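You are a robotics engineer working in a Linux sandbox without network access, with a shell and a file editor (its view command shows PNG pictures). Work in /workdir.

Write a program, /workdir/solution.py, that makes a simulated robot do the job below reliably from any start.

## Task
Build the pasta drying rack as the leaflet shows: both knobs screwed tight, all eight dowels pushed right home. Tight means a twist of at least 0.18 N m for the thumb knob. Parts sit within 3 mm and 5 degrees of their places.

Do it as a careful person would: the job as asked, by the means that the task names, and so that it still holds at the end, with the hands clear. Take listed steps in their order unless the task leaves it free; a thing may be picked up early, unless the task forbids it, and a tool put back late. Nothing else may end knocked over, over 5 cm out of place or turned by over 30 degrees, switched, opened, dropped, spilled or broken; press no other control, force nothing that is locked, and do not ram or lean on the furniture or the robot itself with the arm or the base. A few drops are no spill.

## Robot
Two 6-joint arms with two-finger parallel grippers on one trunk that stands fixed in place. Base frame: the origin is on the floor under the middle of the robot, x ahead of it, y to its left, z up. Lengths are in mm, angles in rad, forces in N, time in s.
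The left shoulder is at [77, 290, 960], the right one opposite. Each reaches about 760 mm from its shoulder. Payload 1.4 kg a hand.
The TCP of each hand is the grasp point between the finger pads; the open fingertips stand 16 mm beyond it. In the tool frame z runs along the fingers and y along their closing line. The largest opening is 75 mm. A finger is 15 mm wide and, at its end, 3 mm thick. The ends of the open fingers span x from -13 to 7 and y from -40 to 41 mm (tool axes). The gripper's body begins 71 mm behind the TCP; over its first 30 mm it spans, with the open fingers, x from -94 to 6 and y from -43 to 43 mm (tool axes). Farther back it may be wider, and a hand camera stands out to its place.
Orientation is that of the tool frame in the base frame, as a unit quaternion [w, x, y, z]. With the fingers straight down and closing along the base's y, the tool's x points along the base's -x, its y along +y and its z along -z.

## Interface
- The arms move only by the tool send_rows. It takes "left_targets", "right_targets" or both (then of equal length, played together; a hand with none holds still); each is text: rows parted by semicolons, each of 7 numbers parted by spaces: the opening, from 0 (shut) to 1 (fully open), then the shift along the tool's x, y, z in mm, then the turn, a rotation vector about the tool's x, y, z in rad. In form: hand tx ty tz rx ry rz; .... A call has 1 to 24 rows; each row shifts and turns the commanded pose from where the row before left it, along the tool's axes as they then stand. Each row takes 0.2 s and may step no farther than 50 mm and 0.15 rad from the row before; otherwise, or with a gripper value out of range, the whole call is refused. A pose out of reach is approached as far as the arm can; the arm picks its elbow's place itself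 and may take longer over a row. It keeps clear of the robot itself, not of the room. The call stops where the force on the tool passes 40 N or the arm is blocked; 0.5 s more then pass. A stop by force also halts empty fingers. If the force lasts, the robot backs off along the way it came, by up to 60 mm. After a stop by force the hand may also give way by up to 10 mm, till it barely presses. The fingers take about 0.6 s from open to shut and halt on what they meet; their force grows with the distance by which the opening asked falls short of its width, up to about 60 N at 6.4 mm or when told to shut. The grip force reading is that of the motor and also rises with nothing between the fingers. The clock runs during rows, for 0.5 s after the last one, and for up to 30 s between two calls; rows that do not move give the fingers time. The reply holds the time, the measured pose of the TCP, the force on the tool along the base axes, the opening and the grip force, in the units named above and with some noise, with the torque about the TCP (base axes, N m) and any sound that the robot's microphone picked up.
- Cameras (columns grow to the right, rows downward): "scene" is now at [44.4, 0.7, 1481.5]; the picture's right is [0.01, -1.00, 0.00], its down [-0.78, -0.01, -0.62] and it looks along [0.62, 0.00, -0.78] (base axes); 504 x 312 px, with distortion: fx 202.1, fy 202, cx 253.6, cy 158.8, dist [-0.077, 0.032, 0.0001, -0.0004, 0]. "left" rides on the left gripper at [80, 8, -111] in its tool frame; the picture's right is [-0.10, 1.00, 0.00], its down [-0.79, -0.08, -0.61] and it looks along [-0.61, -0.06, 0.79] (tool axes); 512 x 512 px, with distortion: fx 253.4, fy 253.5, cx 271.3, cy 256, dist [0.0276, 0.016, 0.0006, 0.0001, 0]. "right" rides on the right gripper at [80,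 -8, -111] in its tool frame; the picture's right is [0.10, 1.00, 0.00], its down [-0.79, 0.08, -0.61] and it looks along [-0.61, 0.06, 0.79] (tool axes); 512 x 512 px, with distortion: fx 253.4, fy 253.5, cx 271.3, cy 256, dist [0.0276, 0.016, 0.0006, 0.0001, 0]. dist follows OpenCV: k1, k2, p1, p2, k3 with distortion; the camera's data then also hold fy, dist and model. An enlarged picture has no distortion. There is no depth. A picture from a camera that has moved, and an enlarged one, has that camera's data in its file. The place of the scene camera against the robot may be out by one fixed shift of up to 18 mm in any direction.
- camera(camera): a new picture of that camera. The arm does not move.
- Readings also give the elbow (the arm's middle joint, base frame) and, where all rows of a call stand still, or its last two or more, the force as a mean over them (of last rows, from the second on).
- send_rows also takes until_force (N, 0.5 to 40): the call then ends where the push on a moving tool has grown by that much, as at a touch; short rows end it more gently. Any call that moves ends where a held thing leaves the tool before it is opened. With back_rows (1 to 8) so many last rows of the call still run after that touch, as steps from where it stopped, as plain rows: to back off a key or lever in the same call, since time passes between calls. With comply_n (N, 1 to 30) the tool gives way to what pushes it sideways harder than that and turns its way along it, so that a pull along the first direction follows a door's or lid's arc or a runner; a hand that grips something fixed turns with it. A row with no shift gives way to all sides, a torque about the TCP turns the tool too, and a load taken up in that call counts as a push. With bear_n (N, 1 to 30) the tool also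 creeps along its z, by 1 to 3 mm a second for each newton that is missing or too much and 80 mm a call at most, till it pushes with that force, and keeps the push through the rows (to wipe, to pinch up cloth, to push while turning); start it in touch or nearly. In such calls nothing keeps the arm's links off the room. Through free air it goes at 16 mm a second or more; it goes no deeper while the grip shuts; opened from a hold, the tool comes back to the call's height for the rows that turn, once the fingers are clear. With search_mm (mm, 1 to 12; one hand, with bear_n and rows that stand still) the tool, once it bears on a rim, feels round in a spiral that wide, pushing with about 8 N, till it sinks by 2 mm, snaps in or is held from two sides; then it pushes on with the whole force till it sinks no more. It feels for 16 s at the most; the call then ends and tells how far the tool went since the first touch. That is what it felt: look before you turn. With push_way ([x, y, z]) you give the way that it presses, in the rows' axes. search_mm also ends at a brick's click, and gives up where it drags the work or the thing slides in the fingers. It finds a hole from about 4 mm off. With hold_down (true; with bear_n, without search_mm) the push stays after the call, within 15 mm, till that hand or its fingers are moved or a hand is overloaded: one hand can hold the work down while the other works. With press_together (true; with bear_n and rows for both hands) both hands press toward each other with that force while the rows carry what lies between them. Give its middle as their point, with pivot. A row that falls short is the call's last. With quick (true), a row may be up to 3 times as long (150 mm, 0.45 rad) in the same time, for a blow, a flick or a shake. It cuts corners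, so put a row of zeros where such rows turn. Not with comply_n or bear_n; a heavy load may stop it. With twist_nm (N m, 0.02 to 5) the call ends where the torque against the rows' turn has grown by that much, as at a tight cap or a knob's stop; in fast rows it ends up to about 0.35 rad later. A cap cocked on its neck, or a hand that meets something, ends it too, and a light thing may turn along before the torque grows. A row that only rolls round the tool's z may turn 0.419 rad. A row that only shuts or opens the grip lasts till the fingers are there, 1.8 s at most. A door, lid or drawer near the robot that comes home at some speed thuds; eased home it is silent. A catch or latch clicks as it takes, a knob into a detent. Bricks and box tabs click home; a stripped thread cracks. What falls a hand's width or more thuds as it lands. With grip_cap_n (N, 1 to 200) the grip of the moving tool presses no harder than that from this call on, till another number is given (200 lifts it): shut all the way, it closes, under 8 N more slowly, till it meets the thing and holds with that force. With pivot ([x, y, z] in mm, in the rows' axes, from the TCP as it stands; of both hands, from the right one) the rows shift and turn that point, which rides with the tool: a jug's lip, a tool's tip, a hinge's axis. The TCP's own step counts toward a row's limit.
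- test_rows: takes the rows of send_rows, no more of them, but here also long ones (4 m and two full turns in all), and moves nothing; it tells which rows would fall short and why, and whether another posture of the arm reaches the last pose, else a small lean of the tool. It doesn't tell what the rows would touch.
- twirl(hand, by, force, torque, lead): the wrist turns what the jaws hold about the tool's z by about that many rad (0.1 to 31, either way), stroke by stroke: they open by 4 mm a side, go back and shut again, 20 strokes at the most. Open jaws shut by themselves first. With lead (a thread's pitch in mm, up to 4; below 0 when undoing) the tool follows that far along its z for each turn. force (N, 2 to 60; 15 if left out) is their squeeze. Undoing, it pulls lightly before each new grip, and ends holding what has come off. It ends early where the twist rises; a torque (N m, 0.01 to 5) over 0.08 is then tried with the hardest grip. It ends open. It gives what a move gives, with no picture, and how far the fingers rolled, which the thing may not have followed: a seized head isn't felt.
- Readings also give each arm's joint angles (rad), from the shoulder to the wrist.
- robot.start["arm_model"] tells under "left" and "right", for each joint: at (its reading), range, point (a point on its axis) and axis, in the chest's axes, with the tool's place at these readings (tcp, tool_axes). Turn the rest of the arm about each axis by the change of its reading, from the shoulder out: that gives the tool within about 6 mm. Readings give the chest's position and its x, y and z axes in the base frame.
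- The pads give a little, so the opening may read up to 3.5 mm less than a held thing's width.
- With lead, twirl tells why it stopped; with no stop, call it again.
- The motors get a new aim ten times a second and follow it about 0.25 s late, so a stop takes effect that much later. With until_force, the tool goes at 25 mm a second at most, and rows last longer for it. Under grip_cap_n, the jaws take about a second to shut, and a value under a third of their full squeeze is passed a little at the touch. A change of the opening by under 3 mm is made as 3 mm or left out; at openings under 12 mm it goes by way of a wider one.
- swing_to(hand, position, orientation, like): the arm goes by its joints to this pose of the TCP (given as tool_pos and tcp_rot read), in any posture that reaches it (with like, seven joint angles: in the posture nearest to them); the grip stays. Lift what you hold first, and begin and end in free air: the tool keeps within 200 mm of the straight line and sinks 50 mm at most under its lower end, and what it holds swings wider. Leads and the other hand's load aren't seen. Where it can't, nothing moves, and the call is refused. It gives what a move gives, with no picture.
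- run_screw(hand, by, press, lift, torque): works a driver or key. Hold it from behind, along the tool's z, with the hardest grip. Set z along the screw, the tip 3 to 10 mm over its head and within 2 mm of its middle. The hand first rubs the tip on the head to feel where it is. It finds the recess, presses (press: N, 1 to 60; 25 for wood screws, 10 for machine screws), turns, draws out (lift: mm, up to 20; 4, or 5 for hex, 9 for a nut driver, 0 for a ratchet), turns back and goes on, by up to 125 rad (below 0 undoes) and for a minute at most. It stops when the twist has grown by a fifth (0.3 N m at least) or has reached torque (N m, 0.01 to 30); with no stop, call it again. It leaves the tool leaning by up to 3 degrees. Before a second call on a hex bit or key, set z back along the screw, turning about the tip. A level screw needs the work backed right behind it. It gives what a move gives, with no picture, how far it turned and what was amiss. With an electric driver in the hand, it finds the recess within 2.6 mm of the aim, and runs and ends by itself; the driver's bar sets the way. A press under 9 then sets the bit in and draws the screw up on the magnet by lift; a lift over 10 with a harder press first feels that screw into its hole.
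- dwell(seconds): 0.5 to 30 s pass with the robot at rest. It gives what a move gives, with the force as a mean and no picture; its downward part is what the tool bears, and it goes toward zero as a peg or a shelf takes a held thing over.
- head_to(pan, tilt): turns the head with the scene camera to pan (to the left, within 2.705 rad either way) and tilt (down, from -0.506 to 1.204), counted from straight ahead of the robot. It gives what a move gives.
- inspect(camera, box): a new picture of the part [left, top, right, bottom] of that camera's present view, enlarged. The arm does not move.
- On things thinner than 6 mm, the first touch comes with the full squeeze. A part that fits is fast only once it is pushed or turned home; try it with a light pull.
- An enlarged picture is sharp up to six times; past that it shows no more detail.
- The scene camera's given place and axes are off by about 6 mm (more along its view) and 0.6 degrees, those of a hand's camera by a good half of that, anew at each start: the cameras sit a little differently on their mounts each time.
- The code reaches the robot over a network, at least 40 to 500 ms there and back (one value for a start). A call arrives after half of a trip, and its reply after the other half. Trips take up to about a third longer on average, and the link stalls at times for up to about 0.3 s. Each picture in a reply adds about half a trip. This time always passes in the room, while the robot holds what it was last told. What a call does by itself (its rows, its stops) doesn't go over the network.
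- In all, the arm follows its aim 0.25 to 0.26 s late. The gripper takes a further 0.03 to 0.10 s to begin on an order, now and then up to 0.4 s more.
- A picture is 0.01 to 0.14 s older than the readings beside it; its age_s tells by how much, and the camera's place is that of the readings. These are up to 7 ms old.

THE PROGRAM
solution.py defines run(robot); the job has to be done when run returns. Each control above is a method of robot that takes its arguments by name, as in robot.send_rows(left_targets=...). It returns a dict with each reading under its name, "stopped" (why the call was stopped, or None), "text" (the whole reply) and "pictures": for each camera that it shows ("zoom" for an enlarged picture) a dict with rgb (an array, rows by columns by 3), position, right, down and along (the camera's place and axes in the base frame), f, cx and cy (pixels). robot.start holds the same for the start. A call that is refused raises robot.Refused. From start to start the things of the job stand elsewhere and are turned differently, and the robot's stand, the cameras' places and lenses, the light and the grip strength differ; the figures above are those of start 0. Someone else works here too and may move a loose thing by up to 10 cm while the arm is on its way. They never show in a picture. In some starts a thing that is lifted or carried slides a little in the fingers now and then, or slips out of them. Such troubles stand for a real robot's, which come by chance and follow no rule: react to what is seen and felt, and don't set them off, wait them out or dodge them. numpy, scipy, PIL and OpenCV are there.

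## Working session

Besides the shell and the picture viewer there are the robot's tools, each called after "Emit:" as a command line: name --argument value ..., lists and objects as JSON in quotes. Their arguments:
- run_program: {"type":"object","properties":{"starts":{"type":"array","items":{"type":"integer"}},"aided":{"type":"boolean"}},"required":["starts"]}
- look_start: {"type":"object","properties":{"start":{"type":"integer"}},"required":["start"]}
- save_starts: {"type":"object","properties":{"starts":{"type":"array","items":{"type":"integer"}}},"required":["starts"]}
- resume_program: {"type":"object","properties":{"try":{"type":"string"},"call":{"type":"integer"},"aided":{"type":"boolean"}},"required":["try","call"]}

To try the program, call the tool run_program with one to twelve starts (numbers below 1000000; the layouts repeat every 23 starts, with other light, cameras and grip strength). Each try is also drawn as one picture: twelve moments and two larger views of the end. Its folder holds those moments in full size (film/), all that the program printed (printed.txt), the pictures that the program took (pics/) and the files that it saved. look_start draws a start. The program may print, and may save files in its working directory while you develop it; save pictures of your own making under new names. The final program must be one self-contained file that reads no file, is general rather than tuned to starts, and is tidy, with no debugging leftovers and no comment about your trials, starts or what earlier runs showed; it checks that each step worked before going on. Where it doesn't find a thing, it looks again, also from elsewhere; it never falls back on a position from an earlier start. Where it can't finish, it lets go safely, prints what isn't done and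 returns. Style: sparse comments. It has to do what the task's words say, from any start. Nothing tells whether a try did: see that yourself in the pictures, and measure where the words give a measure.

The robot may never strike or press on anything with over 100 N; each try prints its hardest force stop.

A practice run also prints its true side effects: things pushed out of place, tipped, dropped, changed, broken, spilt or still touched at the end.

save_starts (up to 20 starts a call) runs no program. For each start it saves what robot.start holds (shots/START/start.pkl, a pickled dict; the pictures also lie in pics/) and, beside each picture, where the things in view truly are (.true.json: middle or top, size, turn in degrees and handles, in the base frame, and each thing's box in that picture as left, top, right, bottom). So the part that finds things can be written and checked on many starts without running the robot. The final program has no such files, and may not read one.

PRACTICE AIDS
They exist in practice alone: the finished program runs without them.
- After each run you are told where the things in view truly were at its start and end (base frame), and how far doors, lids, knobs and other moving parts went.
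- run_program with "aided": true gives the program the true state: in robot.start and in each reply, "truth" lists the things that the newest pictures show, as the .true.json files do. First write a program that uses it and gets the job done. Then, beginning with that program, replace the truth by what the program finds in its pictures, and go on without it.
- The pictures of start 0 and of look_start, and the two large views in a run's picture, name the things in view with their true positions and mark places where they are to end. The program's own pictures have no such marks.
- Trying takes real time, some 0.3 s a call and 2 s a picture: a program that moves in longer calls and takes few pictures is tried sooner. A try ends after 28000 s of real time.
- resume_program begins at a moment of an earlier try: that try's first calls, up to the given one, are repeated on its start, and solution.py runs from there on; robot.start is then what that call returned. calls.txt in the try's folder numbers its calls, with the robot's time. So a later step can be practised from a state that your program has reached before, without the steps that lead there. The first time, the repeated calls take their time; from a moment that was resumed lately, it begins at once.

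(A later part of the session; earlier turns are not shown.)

```bash
cd /workdir/src; cat g_motion.py
```

```text
from f_find import *

JOINT_COST = np.array([450, 450, 330, 200, 170, 110.0])
ELBOW_ROOM = 18.0
TRUNK = np.array([((-200, -420, 795), (172, 420, 872)), ((-200, -70, 0), (70, 70, 1500))], float)


class Trouble(Exception):
    """A step did not work out."""


class NoWay(Trouble):
    """An arm cannot get past what is round it."""


class Room:
    """What one arm has to keep clear of."""

    def __init__(self, world, board, arm, ignore=(), width=None, keep_off=(), alone=False):
        self.arm, self.width = arm, arm.width if width is None else width
        known = [b for b in world.bodies if b.known and b not in ignore]
        load = lambda a: np.vstack([np.zeros((0, 4))] + [
            np.c_[apply(inv(a.pose()) @ b.pose(), b.shape.balls()[:, :3]), b.shape.balls()[:, 3]] for b in known if b.carried_by(a)])
        self.load = load(arm)
        loose = [b for b in known if not any(b.carried_by(a) for a in world.arms.values())]
        self.boxes = [(b.pose(), lo, hi) for b in loose for lo, hi in b.shape.boxes] + [(np.eye(4), *box) for box in TRUNK]
        if board is not None:
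            B, edge = board.pose(), BOARD[1] / 2 + 10
            self.boxes += [(B, np.array(lo, float), np.array(hi, float)) for lo, hi in (
                ((-280, -900, -60), (900, 900, -BOARD[2])), ((240, -900, -60), (900, 900, 330)),
                ((-200, edge, -60), (900, 900, 45)), ((-200, -900, -60), (900, -edge, 45)))]
        other = next(a for a in world.arms.values() if a is not arm)
        postures = [other.true_q()] + [other.ik(X)[0] for X in keep_off]
        centres, radii = other.balls(postures, other.width, load(other))
        self.other = centres.reshape(-1, 3), np.tile(radii, len(postures)) + ELBOW_ROOM
        self.alone = alone

    def clearance(self, Q):
        centres, radii = self.arm.balls(Q, self.width, self.load)
        low, high = centres.min((0, 1)) - 110, centres.max((0, 1)) + 110
        least = np.full(len(centres), 60.0)
        for X, lo, hi in self.boxes:
            box = apply(X, corners(lo, hi))
            if (box.max(0) > low).all() and (box.min(0) < high).all():
                least = np.minimum(least, (box_distance(centres, X, lo, hi) - radii).min(1))
        near = ((self.other[0] > low - 50) & (self.other[0] < high + 50)).all(1)
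        if near.any() and not self.alone:
            there, size = self.other[0][near], self.other[1][near]
            for k in range(0, len(centres), 64):
                apart = cdist(centres[k:k + 64].reshape(-1, 3), there) - size
                least[k:k + 64] = np.minimum(least[k:k + 64], (apart.min(1).reshape(-1, len(radii)) - radii).min(1))
        return least

    def route(self, start, goal, rng, wanted=22.0):
        """Way points in joint space: a lazy shortest path through postures drawn between the two."""
        arm, ends = self.arm, np.array([start, goal])
        at_ends = self.clearance(ends)
        length = lambda d: np.linalg.norm(d * JOINT_COST, axis=-1)

        def free(Q):
            need = np.min([np.minimum(c - 1.5 + 0.12 * length(Q - q), wanted) for c, q in zip(at_ends, ends)], 0)
            return self.clearance(Q) >= need

        def passable(a, b):
            Q = np.linspace(a, b, int(length(b - a) / 14) + 2)
            return free(Q[::4]).all() and free(Q).all()

        if passable(start, goal):
            return ends
        for count, scatter in ((50, 0.2), (120, 0.35), (200, 0.5)):
            lifted = [arm.ik(shift(0, 0, up) @ arm.fk(q) @ shift(0, 0, -back))
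                      for q in ends for up in (0, 30, 70, 130, 200) for back in (0, 50, 120) if up or back]
            t = rng.random((count, 1))
            Q = start + (goal - start) * t + rng.standard_normal((count, 6)) * scatter - [0, 0.7 * scatter, 0, 0, 0, 0]
            Q = np.vstack([q for q, margin in lifted if margin > 0.03] + [Q])
            Q = Q[(np.abs(arm.ik(arm.frames(Q)[:, 5] @ arm.tool)[0] - Q).max(1) < 0.01)
                  & (arm.ik(arm.frames(Q)[:, 5] @ arm.tool)[1] > 0.05)]
            Q = np.vstack([ends, Q[free(Q)]])
            cost, checked = length(Q[:, None] - Q[None]) + 40, set()
            for _ in range(250):
                far, before = dijkstra(cost, indices=0, return_predecessors=True)
                if not np.isfinite(far[1]):
                    break
                path = [1]
                while path[0]:
                    path.insert(0, before[path[0]])
                for i, j in zip(path, path[1:]):
                    if (i, j) not in checked and not passable(Q[i], Q[j]):
                        cost[i, j] = cost[j, i] = np.inf
                        break
                    checked.add((i, j))
                else:
                    return Q[path]
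        if wanted > 10:
            return self.route(start, goal, rng, 8.0)
        raise NoWay(f"no clear way for the {arm.side} arm")


class Driver:
    """Moves the arms in terms of where the hands truly are, and takes pictures."""

    def __init__(self, robot):
        self.robot, self.world, self.reply = robot, World(robot.start), robot.start
        self.left, self.right = self.world.arms["left"], self.world.arms["right"]
        self.board, self.frames = None, {side: robot.start["pictures"][side] for side in ("left", "right", "scene")}

    def call(self, name, **arguments):
        reply = getattr(self.robot, name)(**arguments)
        if "left_tool_pos" in reply:
            self.reply = reply
            self.world.read(reply)
        return reply

    def other(self, arm):
        return self.left if arm is self.right else self.right

    def room(self, arm, **options):
        return Room(self.world, self.board, arm, **options)

    def force(self, arm):
        return np.array(self.reply.get(arm.side + "_mean force") or self.reply[arm.side + "_ft_force"])

    def play(self, arm, aims):
        """Sends aims, one to a row. Returns why the robot stopped, if it did."""
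        aims = [X for A, B in zip([arm.aim] + aims, aims) for X in self.steps(A, B, 48.0, 0.145)]
        for first in range(0, len(aims), 24):
            rows = []
            for X in aims[first:first + 24]:
                step = inv(arm.aim) @ X
                d, w = step[:3, 3].round(1), rotvec(step[:3, :3]).round(3)
                rows.append(" ".join(f"{v:.3f}" for v in (arm.opening, *d, *w)))
                arm.aim = arm.aim @ pose(rot(w), d)
            reply = self.call("send_rows", **{arm.side + "_targets": ";".join(rows)})
            stopped = reply["stopped"] or ("out of reach" if "out of reach" in reply["text"] else None)
            if stopped:
                arm.aim, arm.in_step = arm.read_pose, False
            self.mind_grips()
            if stopped:
                return stopped
        return None

    def mind_grips(self):
        for arm in (self.left, self.right):
            body = arm.held
            if body is not None and arm.width < body.shape.width * 0.5:
                body.attach(self.board)
                arm.held, body.known = None, False
                raise Trouble(f"the {body.name} slipped out of the fingers")

    def resync(self, arm):
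        """Gives the robot the aim as a whole, since it takes a new one of its own when it stops short."""
        x, y, z, w = Rotation.from_matrix(arm.aim[:3, :3]).as_quat()
        try:
            self.call("swing_to", hand=arm.side, position=arm.aim[:3, 3].tolist(), orientation=[w, x, y, z],
                      like=self.reply[arm.side + "_joint angles"])
            arm.in_step = True
        except self.robot.Refused:
            pass

    def effort(self, arm, q, pushes=()):
        """Joint torques that bear what the hand holds and give these (force, point) pushes."""
        move = arm.fk(q) @ inv(arm.pose())
        weights = [(EZ * b.shape.weight, apply(move, b.point(*b.shape.middle))) for b in self.world.bodies if b.parent is arm]
        return sum((arm.torques(q, force, point) for force, point in weights + list(pushes)), np.zeros(6))

    def offset(self, arm, q, pushes=()):
        effort = self.effort(arm, q, pushes)
        return effort / STIFFNESS - arm.errors(q, -effort)

    def aim_for(self, arm, X, pushes=()):
        """The pose to ask for so that the hand truly gets to X and pushes there."""
        q, _ = arm.ik(X)
        return arm.as_read(q + self.offset(arm, q, pushes)) @ inv(arm.fk(q)) @ X

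    def steps(self, A, B, pace, turn=0.13):
        d, w = gap(A, B)
        n = int(max(1, np.ceil(np.linalg.norm(d) / pace), np.ceil(np.linalg.norm(w) / turn)))
        return [between(A, B, (k + 1) / n) for k in range(n)]

    def line(self, arm, X, pace=25.0):
        return self.play(arm, self.steps(arm.aim, self.aim_for(arm, X), pace))

    def nudge(self, arm, d, w=(0, 0, 0), pace=10.0):
        """Moves the aim by a shift and a turn in base axes."""
        X = arm.pose()
        step = inv(X) @ pose(rot(w) @ X[:3, :3], X[:3, 3] + d)
        return self.play(arm, self.steps(arm.aim, arm.aim @ step, pace))

    def settle(self, arm, X, within=0.7, point=(0, 0, 0), tries=4):
        """Works off what friction leaves between the hand and X; point is the place in the hand that matters."""
        for _ in range(tries):
            d, w = gap(arm.pose(), X)
            if np.linalg.norm(apply(X, point) - apply(arm.pose(), point)) < within and np.linalg.norm(w) < 0.8 * DEG * within:
                return
            if np.linalg.norm(d) > 12:
                raise Trouble(f"the {arm.side} hand is held up")
            self.nudge(arm, d * 0.7, w * 0.7)

    def travel(self, arm, X, opening=None, ignore=(), pace=42.0):
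        goal, margin = arm.ik(X)
        if margin < -0.02:
            raise Trouble(f"out of the {arm.side} arm's reach")
        arm.opening = arm.opening if opening is None else opening / FULL_OPEN
        room = self.room(arm, ignore=ignore, width=max(arm.width, opening or 0))
        way = room.route(arm.true_q(), goal, self.world.rng)
        Q = np.vstack([np.linspace(a, b, 60) for a, b in zip(way, way[1:])])
        poses = inv(arm.stand()) @ arm.frames(Q + np.linspace(self.offset(arm, Q[0]), self.offset(arm, Q[-1]), len(Q)))[:, 5] @ arm.tool
        poses[0] = arm.aim
        moves = [gap(A, B) for A, B in zip(poses, poses[1:])]
        done = np.r_[0, np.cumsum([max(np.linalg.norm(d) / pace, np.linalg.norm(w) / 0.135) for d, w in moves])]
        n = int(np.ceil(done[-1] + 1.2))
        speeds = np.ones(n)
        speeds[[0, -1]] = 0.4
        marks = np.interp(np.cumsum(speeds) / speeds.sum() * done[-1], done, np.arange(len(done)))
        aims = [between(poses[min(int(m), len(poses) - 2)], poses[min(int(m), len(poses) - 2) + 1], m - min(int(m), len(poses) - 2))
                for m in marks]
        stopped = self.play(arm, aims)
        d, w = gap(arm.pose(), X)
        if not arm.in_step or np.linalg.norm(d) > 12 or np.linalg.norm(w) > 2.5 * DEG:
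            self.resync(arm)
        if np.linalg.norm(gap(arm.pose(), X)[0]) > 22:
            raise Trouble(f"the {arm.side} arm did not arrive: {stopped}")

    def grip(self, arm, width, then=()):
        arm.opening = width / FULL_OPEN
        return self.play(arm, [arm.aim, *then])

    def view(self, camera, points=None, border=25.0):
        """A picture, enlarged round the points if there are any; None if they lie outside it."""
        if points is None:
            self.frames[camera.name] = picture = self.call("camera", camera=camera.name)["pictures"][camera.name]
        else:
            whole = View(self.frames[camera.name], camera)
            uv, depth = whole.project(np.atleast_2d(points))
            if depth.min() < 20 or not whole.shows(np.atleast_2d(points)).any():
                return None
            uv = np.clip(uv, 0, whole.size)
            need = uv.max(0) - uv.min(0) + 2 * border * whole.f[0] / depth.min()
            half = whole.size / 2 * np.clip((need / whole.size).max(), 1 / 6, 1)
            middle = np.clip((uv.max(0) + uv.min(0)) / 2, half, whole.size - half)
            box = [int(round(v)) for v in np.r_[middle - half, middle + half]]
            picture = self.call("inspect", camera=camera.name, box=box)["pictures"]["zoom"]
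        if camera.parent is not None:
            camera.parent.read_camera(picture)
        return View(picture, camera)
```

```bash
cd /workdir/src; cat h_scene.py i_hand.py
```

```text
from g_motion import *

ON_BOARD = spread((5, 5, 0.15), (0.06, 0.06, 3))
PROPPED = spread((5, 5, 5), (5, 5, 3))
JOSTLED = spread((1.5, 1.5, 0), (0, 0, 1))
NUDGED = spread((0.15, 0.15, 0), (0, 0, 0.08))
SHOVED = spread((8, 8, 1), (0.5, 0.5, 5))
RAISED = spread(6, 2)


def turned(axis, degrees):
    return pose(rot(axis * degrees * DEG))


class Scene(Driver):
    """Finds the parts and learns the errors of the arms and cameras."""

    def cameras(self):
        return [self.left.camera, self.right.camera, self.world.head]

    def parts(self):
        return [self.foot, self.beam] + self.posts + self.dowels + self.knobs

    def rack(self):
        return [body for body in self.parts() if body.carried_by(self.foot)]

    def frame(self):
        return [body for body in self.rack() if body not in self.dowels]

    def wobble(self, body, scale):
        body.loosen(spread(*body.shape.play) * scale, body.pose() @ shift(body.shape.pivot))

    def seat(self, body, parent, out=0.0):
        """Takes a part to be so far short of its seat, within its play."""
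        body.place(parent, self.seats[body] @ shift(-body.shape.way * out), np.zeros(6))
        self.wobble(body, 1)

    def reseat(self):
        """Forgets the errors that the fitted parts have gathered against each other."""
        for body in self.rack():
            if body.fitted and body not in self.knobs:
                self.seat(body, body.parent)

    def find_rack(self, views, without=None, scales=(1, 10)):
        """Fits the rack's frame, which may have been shifted or swayed."""
        def admit(scale):
            self.foot.loosen(NUDGED * scale)
            if self.beam.fitted and self.beam is not without:
                self.wobble(self.beam, 0.6 * np.sqrt(scale))

        bodies = [body for body in self.frame() if not body.carried_by(without or self.world.head)]
        return self.world.fit_best(views, bodies, [lambda s=s: admit(s) for s in scales])

    def park(self, arm):
        s = -arm.sign
        X = pose(tool_axes(-s * 10 * DEG, 70 * DEG), (270, s * 480, 1000))
        if np.linalg.norm(gap(arm.pose(), X)[0]) > 15:
            self.travel(arm, X)
            self.resync(arm)

    def park_both(self):
        try:
            self.park(self.left)
        except Trouble:
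            self.park(self.right)
            self.park(self.left)
        self.park(self.right)

    def overview(self):
        """Enlarged pictures from the head that together cover the work area."""
        B = self.board.pose()
        tiles = [corners((-250, y - 170, 0), (170, y + 170, 0)) for y in (-300, 0, 300)]
        return [v for v in (self.view(self.world.head, apply(B, tile), 5) for tile in tiles) if v]

    def find_work_board(self):
        for pan, tilt in ((0.0, 0.95), (0.3, 0.95), (-0.3, 0.95), (0.0, 0.7), (0.0, 1.15)):
            self.call("head_to", pan=pan, tilt=tilt)
            picture = self.frames["scene"] = self.call("camera", camera="scene")["pictures"]["scene"]
            if self.world.head is None:
                self.world.head = Body(self.world.filter, None, np.eye(4), np.zeros(6), name="scene")
            self.world.head.place(None, camera_pose(picture), spread((11, 11, 14), 0.45))
            view = View(picture, self.world.head)
            cast = colour_cast(view.rgb)
            if cast is None:
                continue
            view.camera.cast = cast
            X = find_board(view)
            if X is not None and view.shows(apply(X, Board().corners), 8).all():
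                self.board = self.world.add("board", Board(), None, X, spread(18, (0.02, 0.02, 1.2)))
                self.world.fit(self.overview())
                return
        raise Trouble("the work board was not found")

    def list_parts(self):
        def unseen(name, shape, count):
            bodies = [self.world.add(name, shape, self.board, np.eye(4), np.zeros(6)) for _ in range(count)]
            for body in bodies:
                body.known = False
            return bodies

        (self.foot,), (self.beam,) = unseen("foot", Foot(), 1), unseen("beam", Beam(), 1)
        self.posts, self.dowels, self.knobs = unseen("post", Post(), 2), unseen("dowel", Dowel(), 8), unseen("knob", Knob(), 2)

    def inside(self, X):
        """How far a pose on the board lies inside its edge, and the way out over the nearest edge."""
        room = BOARD[:2] / 2 - np.abs(X[:2, 3])
        axis = room.argmin()
        return room[axis], np.eye(3)[axis] * np.sign(X[axis, 3])

    def lying(self, X, *poses):
        """Guesses (pose on the board, doubt) for a part that lies at X in one of these ways."""
        X = shift(0, 0, -BOARD[2] * (self.inside(X)[0] < 0)) @ X
        return [(shift(0, 0, up) @ X @ local, sigmas) for up, sigmas in ((0, ON_BOARD), (5, PROPPED)) for local in poses]

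    def sightings(self, name, survey, count):
        """Likely places of a kind of part, as (score, guesses, what it stands in)."""
        if name == "foot":
            return [(score, self.lying(X, shift(0, 0, FOOT[2] / 2)), None)
                    for score, X in survey.search("red", *slab_pattern(*FOOT), HALF_TURN, count)]
        if name == "beam":
            return [(score, self.lying(X, shift(0, 0, BEAM[2] / 2), shift(0, 0, BEAM[1] / 2) @ turned(EX, 90)), None)
                    for score, X in survey.search("red", *slab_pattern(*BEAM, 9), HALF_TURN, count)]
        if name == "post":
            fallen = [flat((0, 0, 12), yaw) @ turned(EY, 90) @ shift(0, 0, -103) for yaw in (0, np.pi)]
            standing = survey.search("wood", *POST_PATTERN, count=count, bonus=survey.mean("dark", HOLDER_PATTERN) - 0.5)
            return [(score, [(X, spread((5, 5, 0.1), (0.6, 0.6, 1.4)))], Holder()) for score, X in standing] + [
                (score, self.lying(X, *fallen), None) for score, X in survey.search("wood", *slab_pattern(170, 24, 22, 9), HALF_TURN, count)]
        if name == "dowel":
            return [(score, [(X @ shift(0, 0, DOWEL_REST), spread((5, 5, 0.2), (0, 0.1, 2)))], Rest())
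                    if max(survey.at(colour, REST_PATTERN, X) for colour in ("dark", "grey")) > 0.4 else (score, self.lying(X, shift(0, 0, DOWEL_R)), None)
                    for score, X in survey.search("wood", *slab_pattern(150, 12, 15, 8), HALF_TURN, count, 12)]
        plain, found = np.maximum(survey.mean("grey", KNOB_TOP), survey.mean("dark", KNOB_TOP)), []
        for score, X in survey.search("dark", *KNOB_PATTERN, count=count, apart=14, bonus=0.5 * plain - 0.3):
            room, out = self.inside(X)
            guesses = [(shift(0, 0, z) @ X, spread((5, 5, 0.15), (0.1, 0.1, 0)))
                       for z, possible in ((0, room > -6), (-BOARD[2], room < -6)) if possible]
            if -25 < room < 6:
                guesses += [(shift(-EZ * 4) @ X @ turned(np.cross(EZ, out), tilt), spread((4, 4, 2), (5, 5, 0))) for tilt in (25, 40)]
            found.append((score, guesses, None))
        return found

    def search_for(self, missing, views):
        survey = Survey(self.world, views, self.board)
        for score, guesses, stand in sorted(self.sightings(missing[0].name, survey, len(missing) + 2), key=lambda s: -s[0]):
            if score < 0.3 or not missing:
                break
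            body = missing[0]
            if stand is not None:
                stand = self.world.add("stand", stand, body, shift(0, 0, -guesses[0][0][2, 3]), np.zeros(6))
            group = self.frame() if body is self.foot else [body]
            report = self.world.fit_best(views, group, [lambda g=g: body.place(self.board, *g) for g in guesses])
            agree, seen = report.get(body, (0, 0))
            print('   sighting', body.name, round(score, 2), len(guesses), stand is not None, round(agree, 2), int(seen), body.point())
            body.known = agree > 0.55 and seen > 10
            if body.known:
                missing.pop(0)
            if stand is not None:
                stand.attach(self.board)
                stand.known = body.known

    def take_stock(self, needed):
        """Checks the parts against new pictures and searches for those that are gone, till needed() is true."""
        for arm in (None, self.left, self.right):
            views = self.overview()
            if arm is not None:
                if arm.held or not self.vantage(arm, self.board.point(0, -arm.sign * 120, 0), arm.sign * 25, 55, 430):
                    continue
                views.append(self.view(arm.camera))
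            for body in self.parts():
                if body.known and not body.fitted and body.parent is self.board:
                    group = self.frame() if body is self.foot else [body]
                    changes = [lambda s=s: body.loosen(s, flat(body.point(*body.shape.middle))) for s in (JOSTLED, SHOVED)]
                    agree, seen = self.world.fit_best(views, group, changes).get(body, (0, 0))
                    body.known = agree > 0.55 or seen < 10
            for name in ("foot", "beam", "post", "dowel", "knob"):
                missing = [b for b in self.parts() if b.name == name and not b.known and not b.fitted]
                if missing:
                    self.search_for(missing, views)
            if arm is not None:
                self.park(arm)
            if needed():
                return

    def vantage(self, arm, points, azimuth, elevation, distance=260.0, roll=0.0, keep_off=()):
        """Brings a hand's camera to the clear place nearest to the wish (in degrees and mm) that shows the points."""
        points = np.atleast_2d(points)
        steps = (range(-48, 49, 12), range(-24, 25, 8), (-40, 0, 40, 90, 150), (-40, -20, 0, 20, 40))
        away = np.stack(np.meshgrid(*steps), -1).reshape(-1, 4)
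        wish = away[np.argsort(np.linalg.norm(away * (1, 1.3, 0.25, 0.5), axis=1))] + (azimuth, elevation + 90, distance, roll)
        sight = Rotation.from_euler("ZYZ", wish[:, [0, 1, 3]], degrees=True).as_matrix()
        eyes = points.mean(0) - sight[:, :, 2] * wish[:, 2:3]
        X = np.tile(np.eye(4), (len(wish), 1, 1))
        X[:, :3, :3] = sight @ rot(EY * 17 * DEG)
        X[:, :3, 3] = eyes - X[:, :3, :3] @ arm.camera.value[:3, 3]
        Q, margin = arm.ik(X)
        good = np.flatnonzero(margin > 0.08)[:400]
        if len(good):
            good = good[self.room(arm, keep_off=keep_off).clearance(Q[good]) > 26]
        occluders = self.world.occluders(arm.camera, arm)
        for k in good[:60]:
            if self.world.hidden(eyes[k], points + unit(eyes[k] - points) * 20, occluders).mean() < 0.3:
                self.travel(arm, X[k])
                return True
        return False

    def pictures(self, points, cameras=None, border=25.0):
        """Enlarged pictures of the points from each camera that has a clear view of some of them."""
        points, views = np.atleast_2d(points), []
        for camera in cameras or self.cameras():
            if np.linalg.norm(camera.point() - points.mean(0)) < 480 or camera is self.world.head:
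                views.append(self.view(camera, points, border))
        return [view for view in views if view]

    def calibrate(self, arm):
        target = self.board.point(0, -arm.sign * 60, 35)
        for azimuth, elevation, distance, roll in ((20, 50, 400, 0), (70, 30, 330, 45), (-5, 25, 330, -45), (50, 65, 290, -50),
                                                   (15, 55, 290, 60)):
            if self.vantage(arm, target, arm.sign * azimuth, elevation, distance, arm.sign * roll):
                view = self.view(arm.camera)
                cast = colour_cast(view.rgb)
                if cast is not None and not arm.camera.cast.any():
                    arm.camera.cast = cast
                self.world.fit([view], [arm.fingers], 0.75)
                self.world.fit([view])
        self.park(arm)
from h_scene import *

IN_GRIP = spread((0.6, 2.5, 0.6), (1.5, 1, 2))
CREEPS = spread((0.2, 0.03, 0.2), (0.04, 0.2, 0.04))
SLID = spread((4, 0.2, 4), (0.5, 5, 0.5))
FINGER_CORNER = np.array([6.0, 0, 16])
STAND_OFF, LIFT = 45.0, 48.0


def corner_at(R, point):
    """The tool pose that puts the fingers' lowest corner at the point."""
    return pose(R, np.asarray(point, float) - R @ FINGER_CORNER)


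class Handler(Scene):
    """Plans grips, and takes and lets go of parts."""

    def plan(self, bodies, symmetries, grips, goals, enough=0.25):
        """The best (arm, body, symmetry, grip, number of the goal) to bring one of the bodies to one of the goals.

        Grips are (cost, tool pose in the body's axes); goals are (cost, the body's poses on the way in, ending at home).
        """
        held = [(arm, arm.held) for arm in (self.left, self.right) if arm.held in bodies]
        if held:
            symmetries, grips = [np.eye(4)], [(0.0, inv(held[0][1].value))]
        G, S = np.array([g for _, g in grips]), np.array(symmetries)
        placing = np.array([way for _, way in goals])[None] @ G[:, None, None]
        costs = np.array([c for c, _ in grips])[:, None] + np.array([c for c, _ in goals])
        options = []
        for arm, body in held or [(arm, body) for arm in (self.left, self.right) for body in bodies if body.known]:
            taking = body.pose() @ S[:, None] @ G
            reach = np.min([arm.ik(X)[1] for X in (taking, taking @ shift(0, 0, -STAND_OFF), shift(0, 0, LIFT) @ taking)], 0)
            margin = np.minimum(np.where(bool(held), 1, reach)[..., None], arm.ik(placing)[1].min(-1))
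            merit = np.minimum(margin, enough) + 0.05 * margin - costs - np.linalg.norm(body.point() - arm.points[0]) / 4000
            options += [(merit[s, g, k], arm, body, s, g, k) for s, g, k in np.argwhere(margin > 0.04)]
        clear = {}

        def is_clear(key, arm, poses, **how):
            if key not in clear:
                clear[key] = self.room(arm, width=bodies[0].shape.opening, alone=True, **how).clearance(arm.ik(poses)[0]).min() > 1.2
            return clear[key]

        for _, arm, body, s, g, k in sorted(options, key=lambda option: -option[0]):
            X = body.pose() @ S[s] @ G[g]
            if (held or is_clear((arm, body, s, g), arm, np.array([X @ shift(0, 0, -back) for back in (0, 15, 30, STAND_OFF)]))) \
                    and is_clear((arm, g, k), arm, placing[g, k], ignore=[body]):
                print('   plan', arm.side, body.name, body.point(), s, g, k, round(_, 2))
                return arm, body, S[s], G[g], k
        return None

    def go(self, arm, X, opening=None):
        """Travels, after sending the other arm away if it is in the way."""
        Q = arm.ik(X[None])[0]
        if self.room(arm).clearance(Q)[0] < min(self.room(arm, alone=True).clearance(Q)[0], 30):
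            self.park(self.other(arm))
        try:
            self.travel(arm, X, opening)
        except NoWay:
            self.park(self.other(arm))
            self.travel(arm, X, opening)

    def take(self, arm, body, symmetry, grip, lift=LIFT):
        shape = body.shape
        body.relabel(symmetry)
        self.go(arm, body.pose() @ grip @ shift(0, 0, -STAND_OFF), shape.opening)
        before = body.pose() @ grip
        views = self.pictures(apply(body.pose(), shape.corners), [arm.camera, self.world.head], 15)
        changes = [lambda s=s: body.loosen(s, flat(body.point(*shape.middle))) for s in (JOSTLED, SHOVED, RAISED)]
        bodies = [b for b in self.world.bodies if b is body or not (b.fitted and b in self.dowels)]
        agree, seen = self.world.fit_best(views, bodies, changes).get(body, (0, 0))
        X = body.pose() @ grip
        if agree < 0.6 or np.linalg.norm(gap(before, X)[0]) > 9:
            raise Trouble(f"the {body.name} is not where it was")
        try:
            self.play(arm, [self.aim_for(arm, X @ shift(0, 0, -back)) for back in (35, 22, 12, 5, 2)])
            self.settle(arm, X, 1.3)
            self.grip(arm, 0)
            if not shape.width - 4.5 < arm.width < shape.width + 2:
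                raise Trouble(f"the {body.name} is not in the fingers")
        except Trouble:
            self.draw_back(arm, shape.opening)
            raise
        self.origins[body] = body.parent, body.value.copy()
        body.attach(arm)
        body.loosen(IN_GRIP, arm.pose())
        for point in shape.centre_line(apply(inv(body.value), (0, 0, 5))):
            body.pin(point, EY, 0.0, 0.25)
        arm.held = body
        if lift:
            self.line(arm, shift(0, 0, lift) @ arm.pose(), 10)

    def put_back(self, arm):
        body = arm.held
        parent, local = self.origins[body]
        X = self.hand_for(arm, body, parent.pose() @ local)
        self.go(arm, shift(0, 0, LIFT) @ X)
        self.settle(arm, shift(0, 0, 22) @ X)
        self.line(arm, X, 4)
        body.place(parent, local, SHOVED)
        self.draw_back(arm, body.shape.opening)

    def stand_off(self, arm, X):
        """A pose within reach from which the open fingers can go straight to X."""
        level = unit(X[:3, 2] * (1, 1, 0))
        ways = (-X[:3, 2], unit(EZ - X[:3, 2]), unit(0.4 * EZ - level), unit(0.15 * EZ - level))
        poses = np.array([shift(way * STAND_OFF) @ X @ turned(EY, -ease) for ease in (0, 6) for way in ways])
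        return poses[np.minimum(arm.ik(poses)[1], 0.03).argmax()]

    def draw_back(self, arm, opening):
        arm.held = None
        self.grip(arm, opening)
        self.line(arm, self.stand_off(arm, arm.pose()), 15)

    def hand_for(self, arm, body, X):
        """The tool pose that puts a held body at X."""
        return X @ inv(body.pose()) @ arm.pose()
```

```bash
cd /workdir/src; cat j_feed.py l_run.py
```

```text
from i_hand import *

HOVER = 28.0


class Feed:
    """Leads a held part along a line to its seat on the rack, and learns on the way what friction and sag leave over.

    Distances count from home, against the way in.
    """

    def __init__(self, job, arm, base, seat, ways):
        self.job, self.arm, self.body, self.base, self.seat = job, arm, arm.held, base, seat
        self.shape, self.trim, self.probe = self.body.shape, np.zeros(6), np.zeros(3)
        self.tip, self.ways = np.mean(self.shape.tips, 0), ways
        self.out = self.distance()

    def goal(self):
        return shift(self.probe) @ self.base.pose() @ self.seat

    def way(self):
        return self.goal()[:3, :3] @ self.shape.way

    def mouths(self):
        return apply(self.goal(), self.shape.tips) - self.way() * self.shape.depth

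    def miss(self):
        G, X = self.goal(), self.body.pose()
        return apply(G, self.tip) - apply(X, self.tip), gap(X, G)[1]

    def distance(self):
        return self.miss()[0] @ self.way()

    def aside(self):
        return self.miss()[0] - self.way() * self.distance()

    def doubt(self):
        """How far the tip may be off across the way."""
        H = skew(self.way()) @ self.body.rows_against(self.base, self.tip)
        return np.sqrt(np.linalg.eigvalsh(H @ self.body.filter.P @ H.T).max())

    def hand(self, out, side=0.0):
        G = self.goal()
        X = shift(self.trim[:3] + side - self.way() * out) @ turn_about(apply(G, self.tip), self.trim[3:]) @ G
        return self.job.hand_for(self.arm, self.body, X)

    def aim(self, out, force=0.0, side=0.0):
        return self.job.aim_for(self.arm, self.hand(out, side), [(self.way() * force, self.body.point(*self.tip))])

    def move(self, out, force=0.0, pace=10.0):
        self.out = out
        return self.job.play(self.arm, self.job.steps(self.arm.aim, self.aim(out, force), pace, 0.04))

    def look(self, wide=False):
        """Measures the part against the rack; either may have shifted."""
        job, body = self.job, self.body
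        hands = [self.arm.camera, job.other(self.arm).camera]
        views = job.pictures(np.vstack([apply(body.pose(), self.shape.corners), self.mouths()]),
                             [job.world.head] + hands[:1 + wide], 20)
        for mouth, tip in zip(self.mouths(), apply(body.pose(), self.shape.tips)) if not wide else ():
            views += job.pictures([mouth + self.way() * 25, tip - self.way() * 40], hands, 30)
        if job.find_rack(views, scales=(1, 10, 40)).get(self.base, (0, 0))[0] < 0.5:
            raise Trouble(f"the {self.base.name} is not where it should be")
        slides = [lambda s=s: body.loosen(s, self.arm.pose()) for s in (CREEPS, SLID, SLID * 3)[:2 + wide]]
        if job.world.fit_best(views, [body], slides).get(body, (0, 0))[0] < 0.5:
            raise Trouble(f"the {body.name} is not where it should be")

    def is_in(self):
        """Whether the tips are in; if so, that tells where they are."""
        if self.distance() > self.shape.depth - 3 or np.linalg.norm(self.aside()) > 3:
            return False
        across = np.eye(3) - np.outer(self.way(), self.way())
        self.body.filter.measure(across @ self.body.rows_against(self.base, self.tip), self.aside(), 0.4)
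        return True

    def arrive(self, *wishes):
        """Brings the part before its seat and has the other hand's camera look on from each wish in turn."""
        job, watcher = self.job, self.job.other(self.arm)
        self.out = self.shape.depth + HOVER
        job.go(self.arm, self.hand(self.out))
        busy = [job.hand_for(self.arm, self.body, self.goal() @ X) for X in self.ways]
        for number, wish in enumerate(wishes or [None]):
            if wish:
                job.vantage(watcher, self.mouths(), watcher.sign * wish[0], *wish[1:], keep_off=busy)
            if number == 0:
                self.look(wide=True)
            self.look()
            if self.doubt() < 0.3:
                break

    def approach(self, until, step, gain, lag=9.0):
        """Steps on until so far from home; False if something holds it up."""
        while self.distance() > until:
            if self.distance() - self.out > lag:
                return False
            self.trim += gain * np.r_[self.aside(), self.miss()[1]]
            self.move(self.out - step)
        return True

    def line_up(self, anew=False):
        self.move(self.shape.depth + (15 if anew else 20))
        self.approach(self.shape.depth + 9, 2.0, 0.35)
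        if not anew:
            self.look()
        return self.approach(self.shape.depth + 2.5, 1.2, 0.22)

    def wiggle(self, force, radius):
        u = unit(np.cross(self.way(), [0.6, 0.5, 0.6]))
        turns = np.linspace(0, 0.999, 17)[1:]
        sides = [(u * np.cos(t * 4.5 * np.pi) + np.cross(self.way(), u) * np.sin(t * 4.5 * np.pi)) * radius * np.sin(t * np.pi) ** 0.6
                 for t in turns]
        self.move(self.distance() - 3, force)
        self.job.play(self.arm, [self.aim(self.out, force, side) for side in sides])

    def feel_in(self, drags):
        """Sets the tips on the rim and draws them lightly across it; once they sink they are no longer steered."""
        depth, free, stuck = self.shape.depth, self.trim.copy(), 0
        self.approach(depth - 5, 2.0, 0.0, 6.5)
        while self.distance() > depth - 5 and drags > 0 and stuck < 4:
            if self.distance() < depth - 1.1:
                stuck += 1
                self.trim[:3] = 0.5 * (self.trim[:3] + free[:3] - self.aside())
                self.move(self.distance() - 4, 0.4 * stuck)
            else:
                drags -= 1
                self.trim[:3] += 0.6 * self.aside()
                self.move(self.distance() - 2.5, 0.5)
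        self.trim[:3] = free[:3] - self.aside()
        self.move(self.distance() - 1.5)
        return free

    def enter(self, drags=7):
        """Brings the tips in. A touch on the rim tells their depth, which sharpens the pictures for the next try."""
        depth = self.shape.depth
        for attempt in range(10):
            self.line_up(attempt > 0)
            free = self.feel_in(drags)
            self.probe = np.zeros(3)
            self.look()
            if self.is_in():
                return
            if abs(self.distance() - depth) < 1.0:
                rows = self.way() @ self.body.rows_against(self.base, self.tip)
                self.body.filter.measure(rows, self.distance() - depth + 0.2, 0.25)
            if self.distance() < depth - 1.1:
                self.probe = -self.aside()
            elif attempt >= 1:
                u = unit(np.cross(self.way(), [0.6, 0.5, 0.6]))
                self.probe = rot(self.way() * 2.4 * attempt) @ u * (0.7 + 0.1 * attempt)
            self.move(self.distance() + 4)
            self.trim = free
        raise Trouble(f"the {self.body.name} would not go in")

    def press_home(self, force, within):
        for _ in range(4):
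            self.approach(0.0, 3.0, 0.0, 6.0)
            self.move(self.distance() - 2, force)
            self.move(self.distance() - 1.5)
            self.look()
            if not self.is_in():
                break
            if self.distance() < within:
                return
            self.trim[:3] = -self.aside() + 0.5 * (self.trim[:3] + self.aside())
            self.wiggle(force, 2.5)
        raise Trouble(f"the {self.body.name} would not go home")

    def back_out(self):
        """Draws the part clear of the rack; False if it sticks there."""
        while self.distance() < self.shape.depth + 15:
            self.move(max(self.out, self.distance()) + 4)
            if self.out - self.distance() > 12:
                self.move(self.distance())
                return False
        return True

    def holds_fast(self):
        """Lifts the part a little and sees whether the rack comes along."""
        job, X, level = self.job, self.arm.aim, self.distance()
        for _ in range(6):
            if self.distance() < level + 2:
                job.nudge(self.arm, -self.way() * 2.5)
        views = job.pictures([self.mouths()[0] + EZ * 25, self.mouths()[0] - EZ * 45], None, 30)
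        before = job.world.filter.snapshot()
        job.beam.loosen(spread((0.3, 0.3, 2), (0.3, 1, 0.2)))
        job.world.fit(views, [self.body, job.beam])
        risen = apply(inv(job.beam.pose()), self.body.point())[2] - BEAM[2] / 2 - (STUD_TOP - POST_TOP - BEAM[2])
        job.world.filter.restore(before)
        print('   pull: hand rose', round(self.distance() - level, 2), 'from', round(level, 2), 'risen', round(risen, 2), 'aim', gap(X, self.arm.aim)[0])
        if risen > 1.5:
            return False
        job.play(self.arm, [X])
        return True
from k_build import *


class Job(Builder):
    def prepare(self):
        self.park_both()
        self.find_work_board()
        self.list_parts()
        self.take_stock(lambda: True)
        for arm in (self.left, self.right):
            self.calibrate(arm)
        self.take_stock(lambda: all(body.known for body in self.parts()))

    def to_do(self):
        """The steps that are left, in the leaflet's order, as (words, method, arguments)."""
        steps = [("a post", self.set_post, ()) for post in self.posts if not post.fitted]
        steps += [("the beam", self.set_beam, ())] * (not self.beam.fitted)
        steps += [("a knob", self.set_knob, (post,)) for post in sorted(self.posts, key=lambda post: -post.value[0, 3])
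                  if not any(knob.parent is post for knob in self.tight)]
        filled = [self.seats[dowel][:2, 3] for dowel in self.dowels if dowel.fitted]
        steps += [(f"a dowel from the {words}", self.set_dowel, (x, side)) for words, side in (("left", 1), ("right", -1))
                  for x in HOLES if not any(at == x and y * side > 0 for at, y in filled)]
        return steps

    def free_hands(self):
        feed, turning, self.feed, self.turning = self.feed, self.turning, None, None
        if feed is not None and feed.arm.held is feed.body and not feed.back_out():
            self.let_go(feed)
        if turning is not None:
            self.draw_back(turning, Knob.opening)

    def recover(self):
        self.free_hands()
        self.park_both()
        self.reseat()
        self.take_stock(lambda: all(body.known for body in self.parts()))

    def build(self):
        in_a_row = in_all = 0
        while self.to_do():
            try:
                if in_a_row:
                    self.recover()
                _, step, arguments = self.to_do()[0]
                step(*arguments)
                in_a_row = 0
            except Trouble as trouble:
                print('TROUBLE', trouble)
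                in_a_row, in_all = in_a_row + 1, in_all + 1
                if in_a_row > 5 or in_all > 30:
                    raise
        self.park_both()


def run(robot):
    job = Job(robot)
    try:
        job.prepare()
        job.build()
    except Trouble as trouble:
        print("Not done:", trouble)
```

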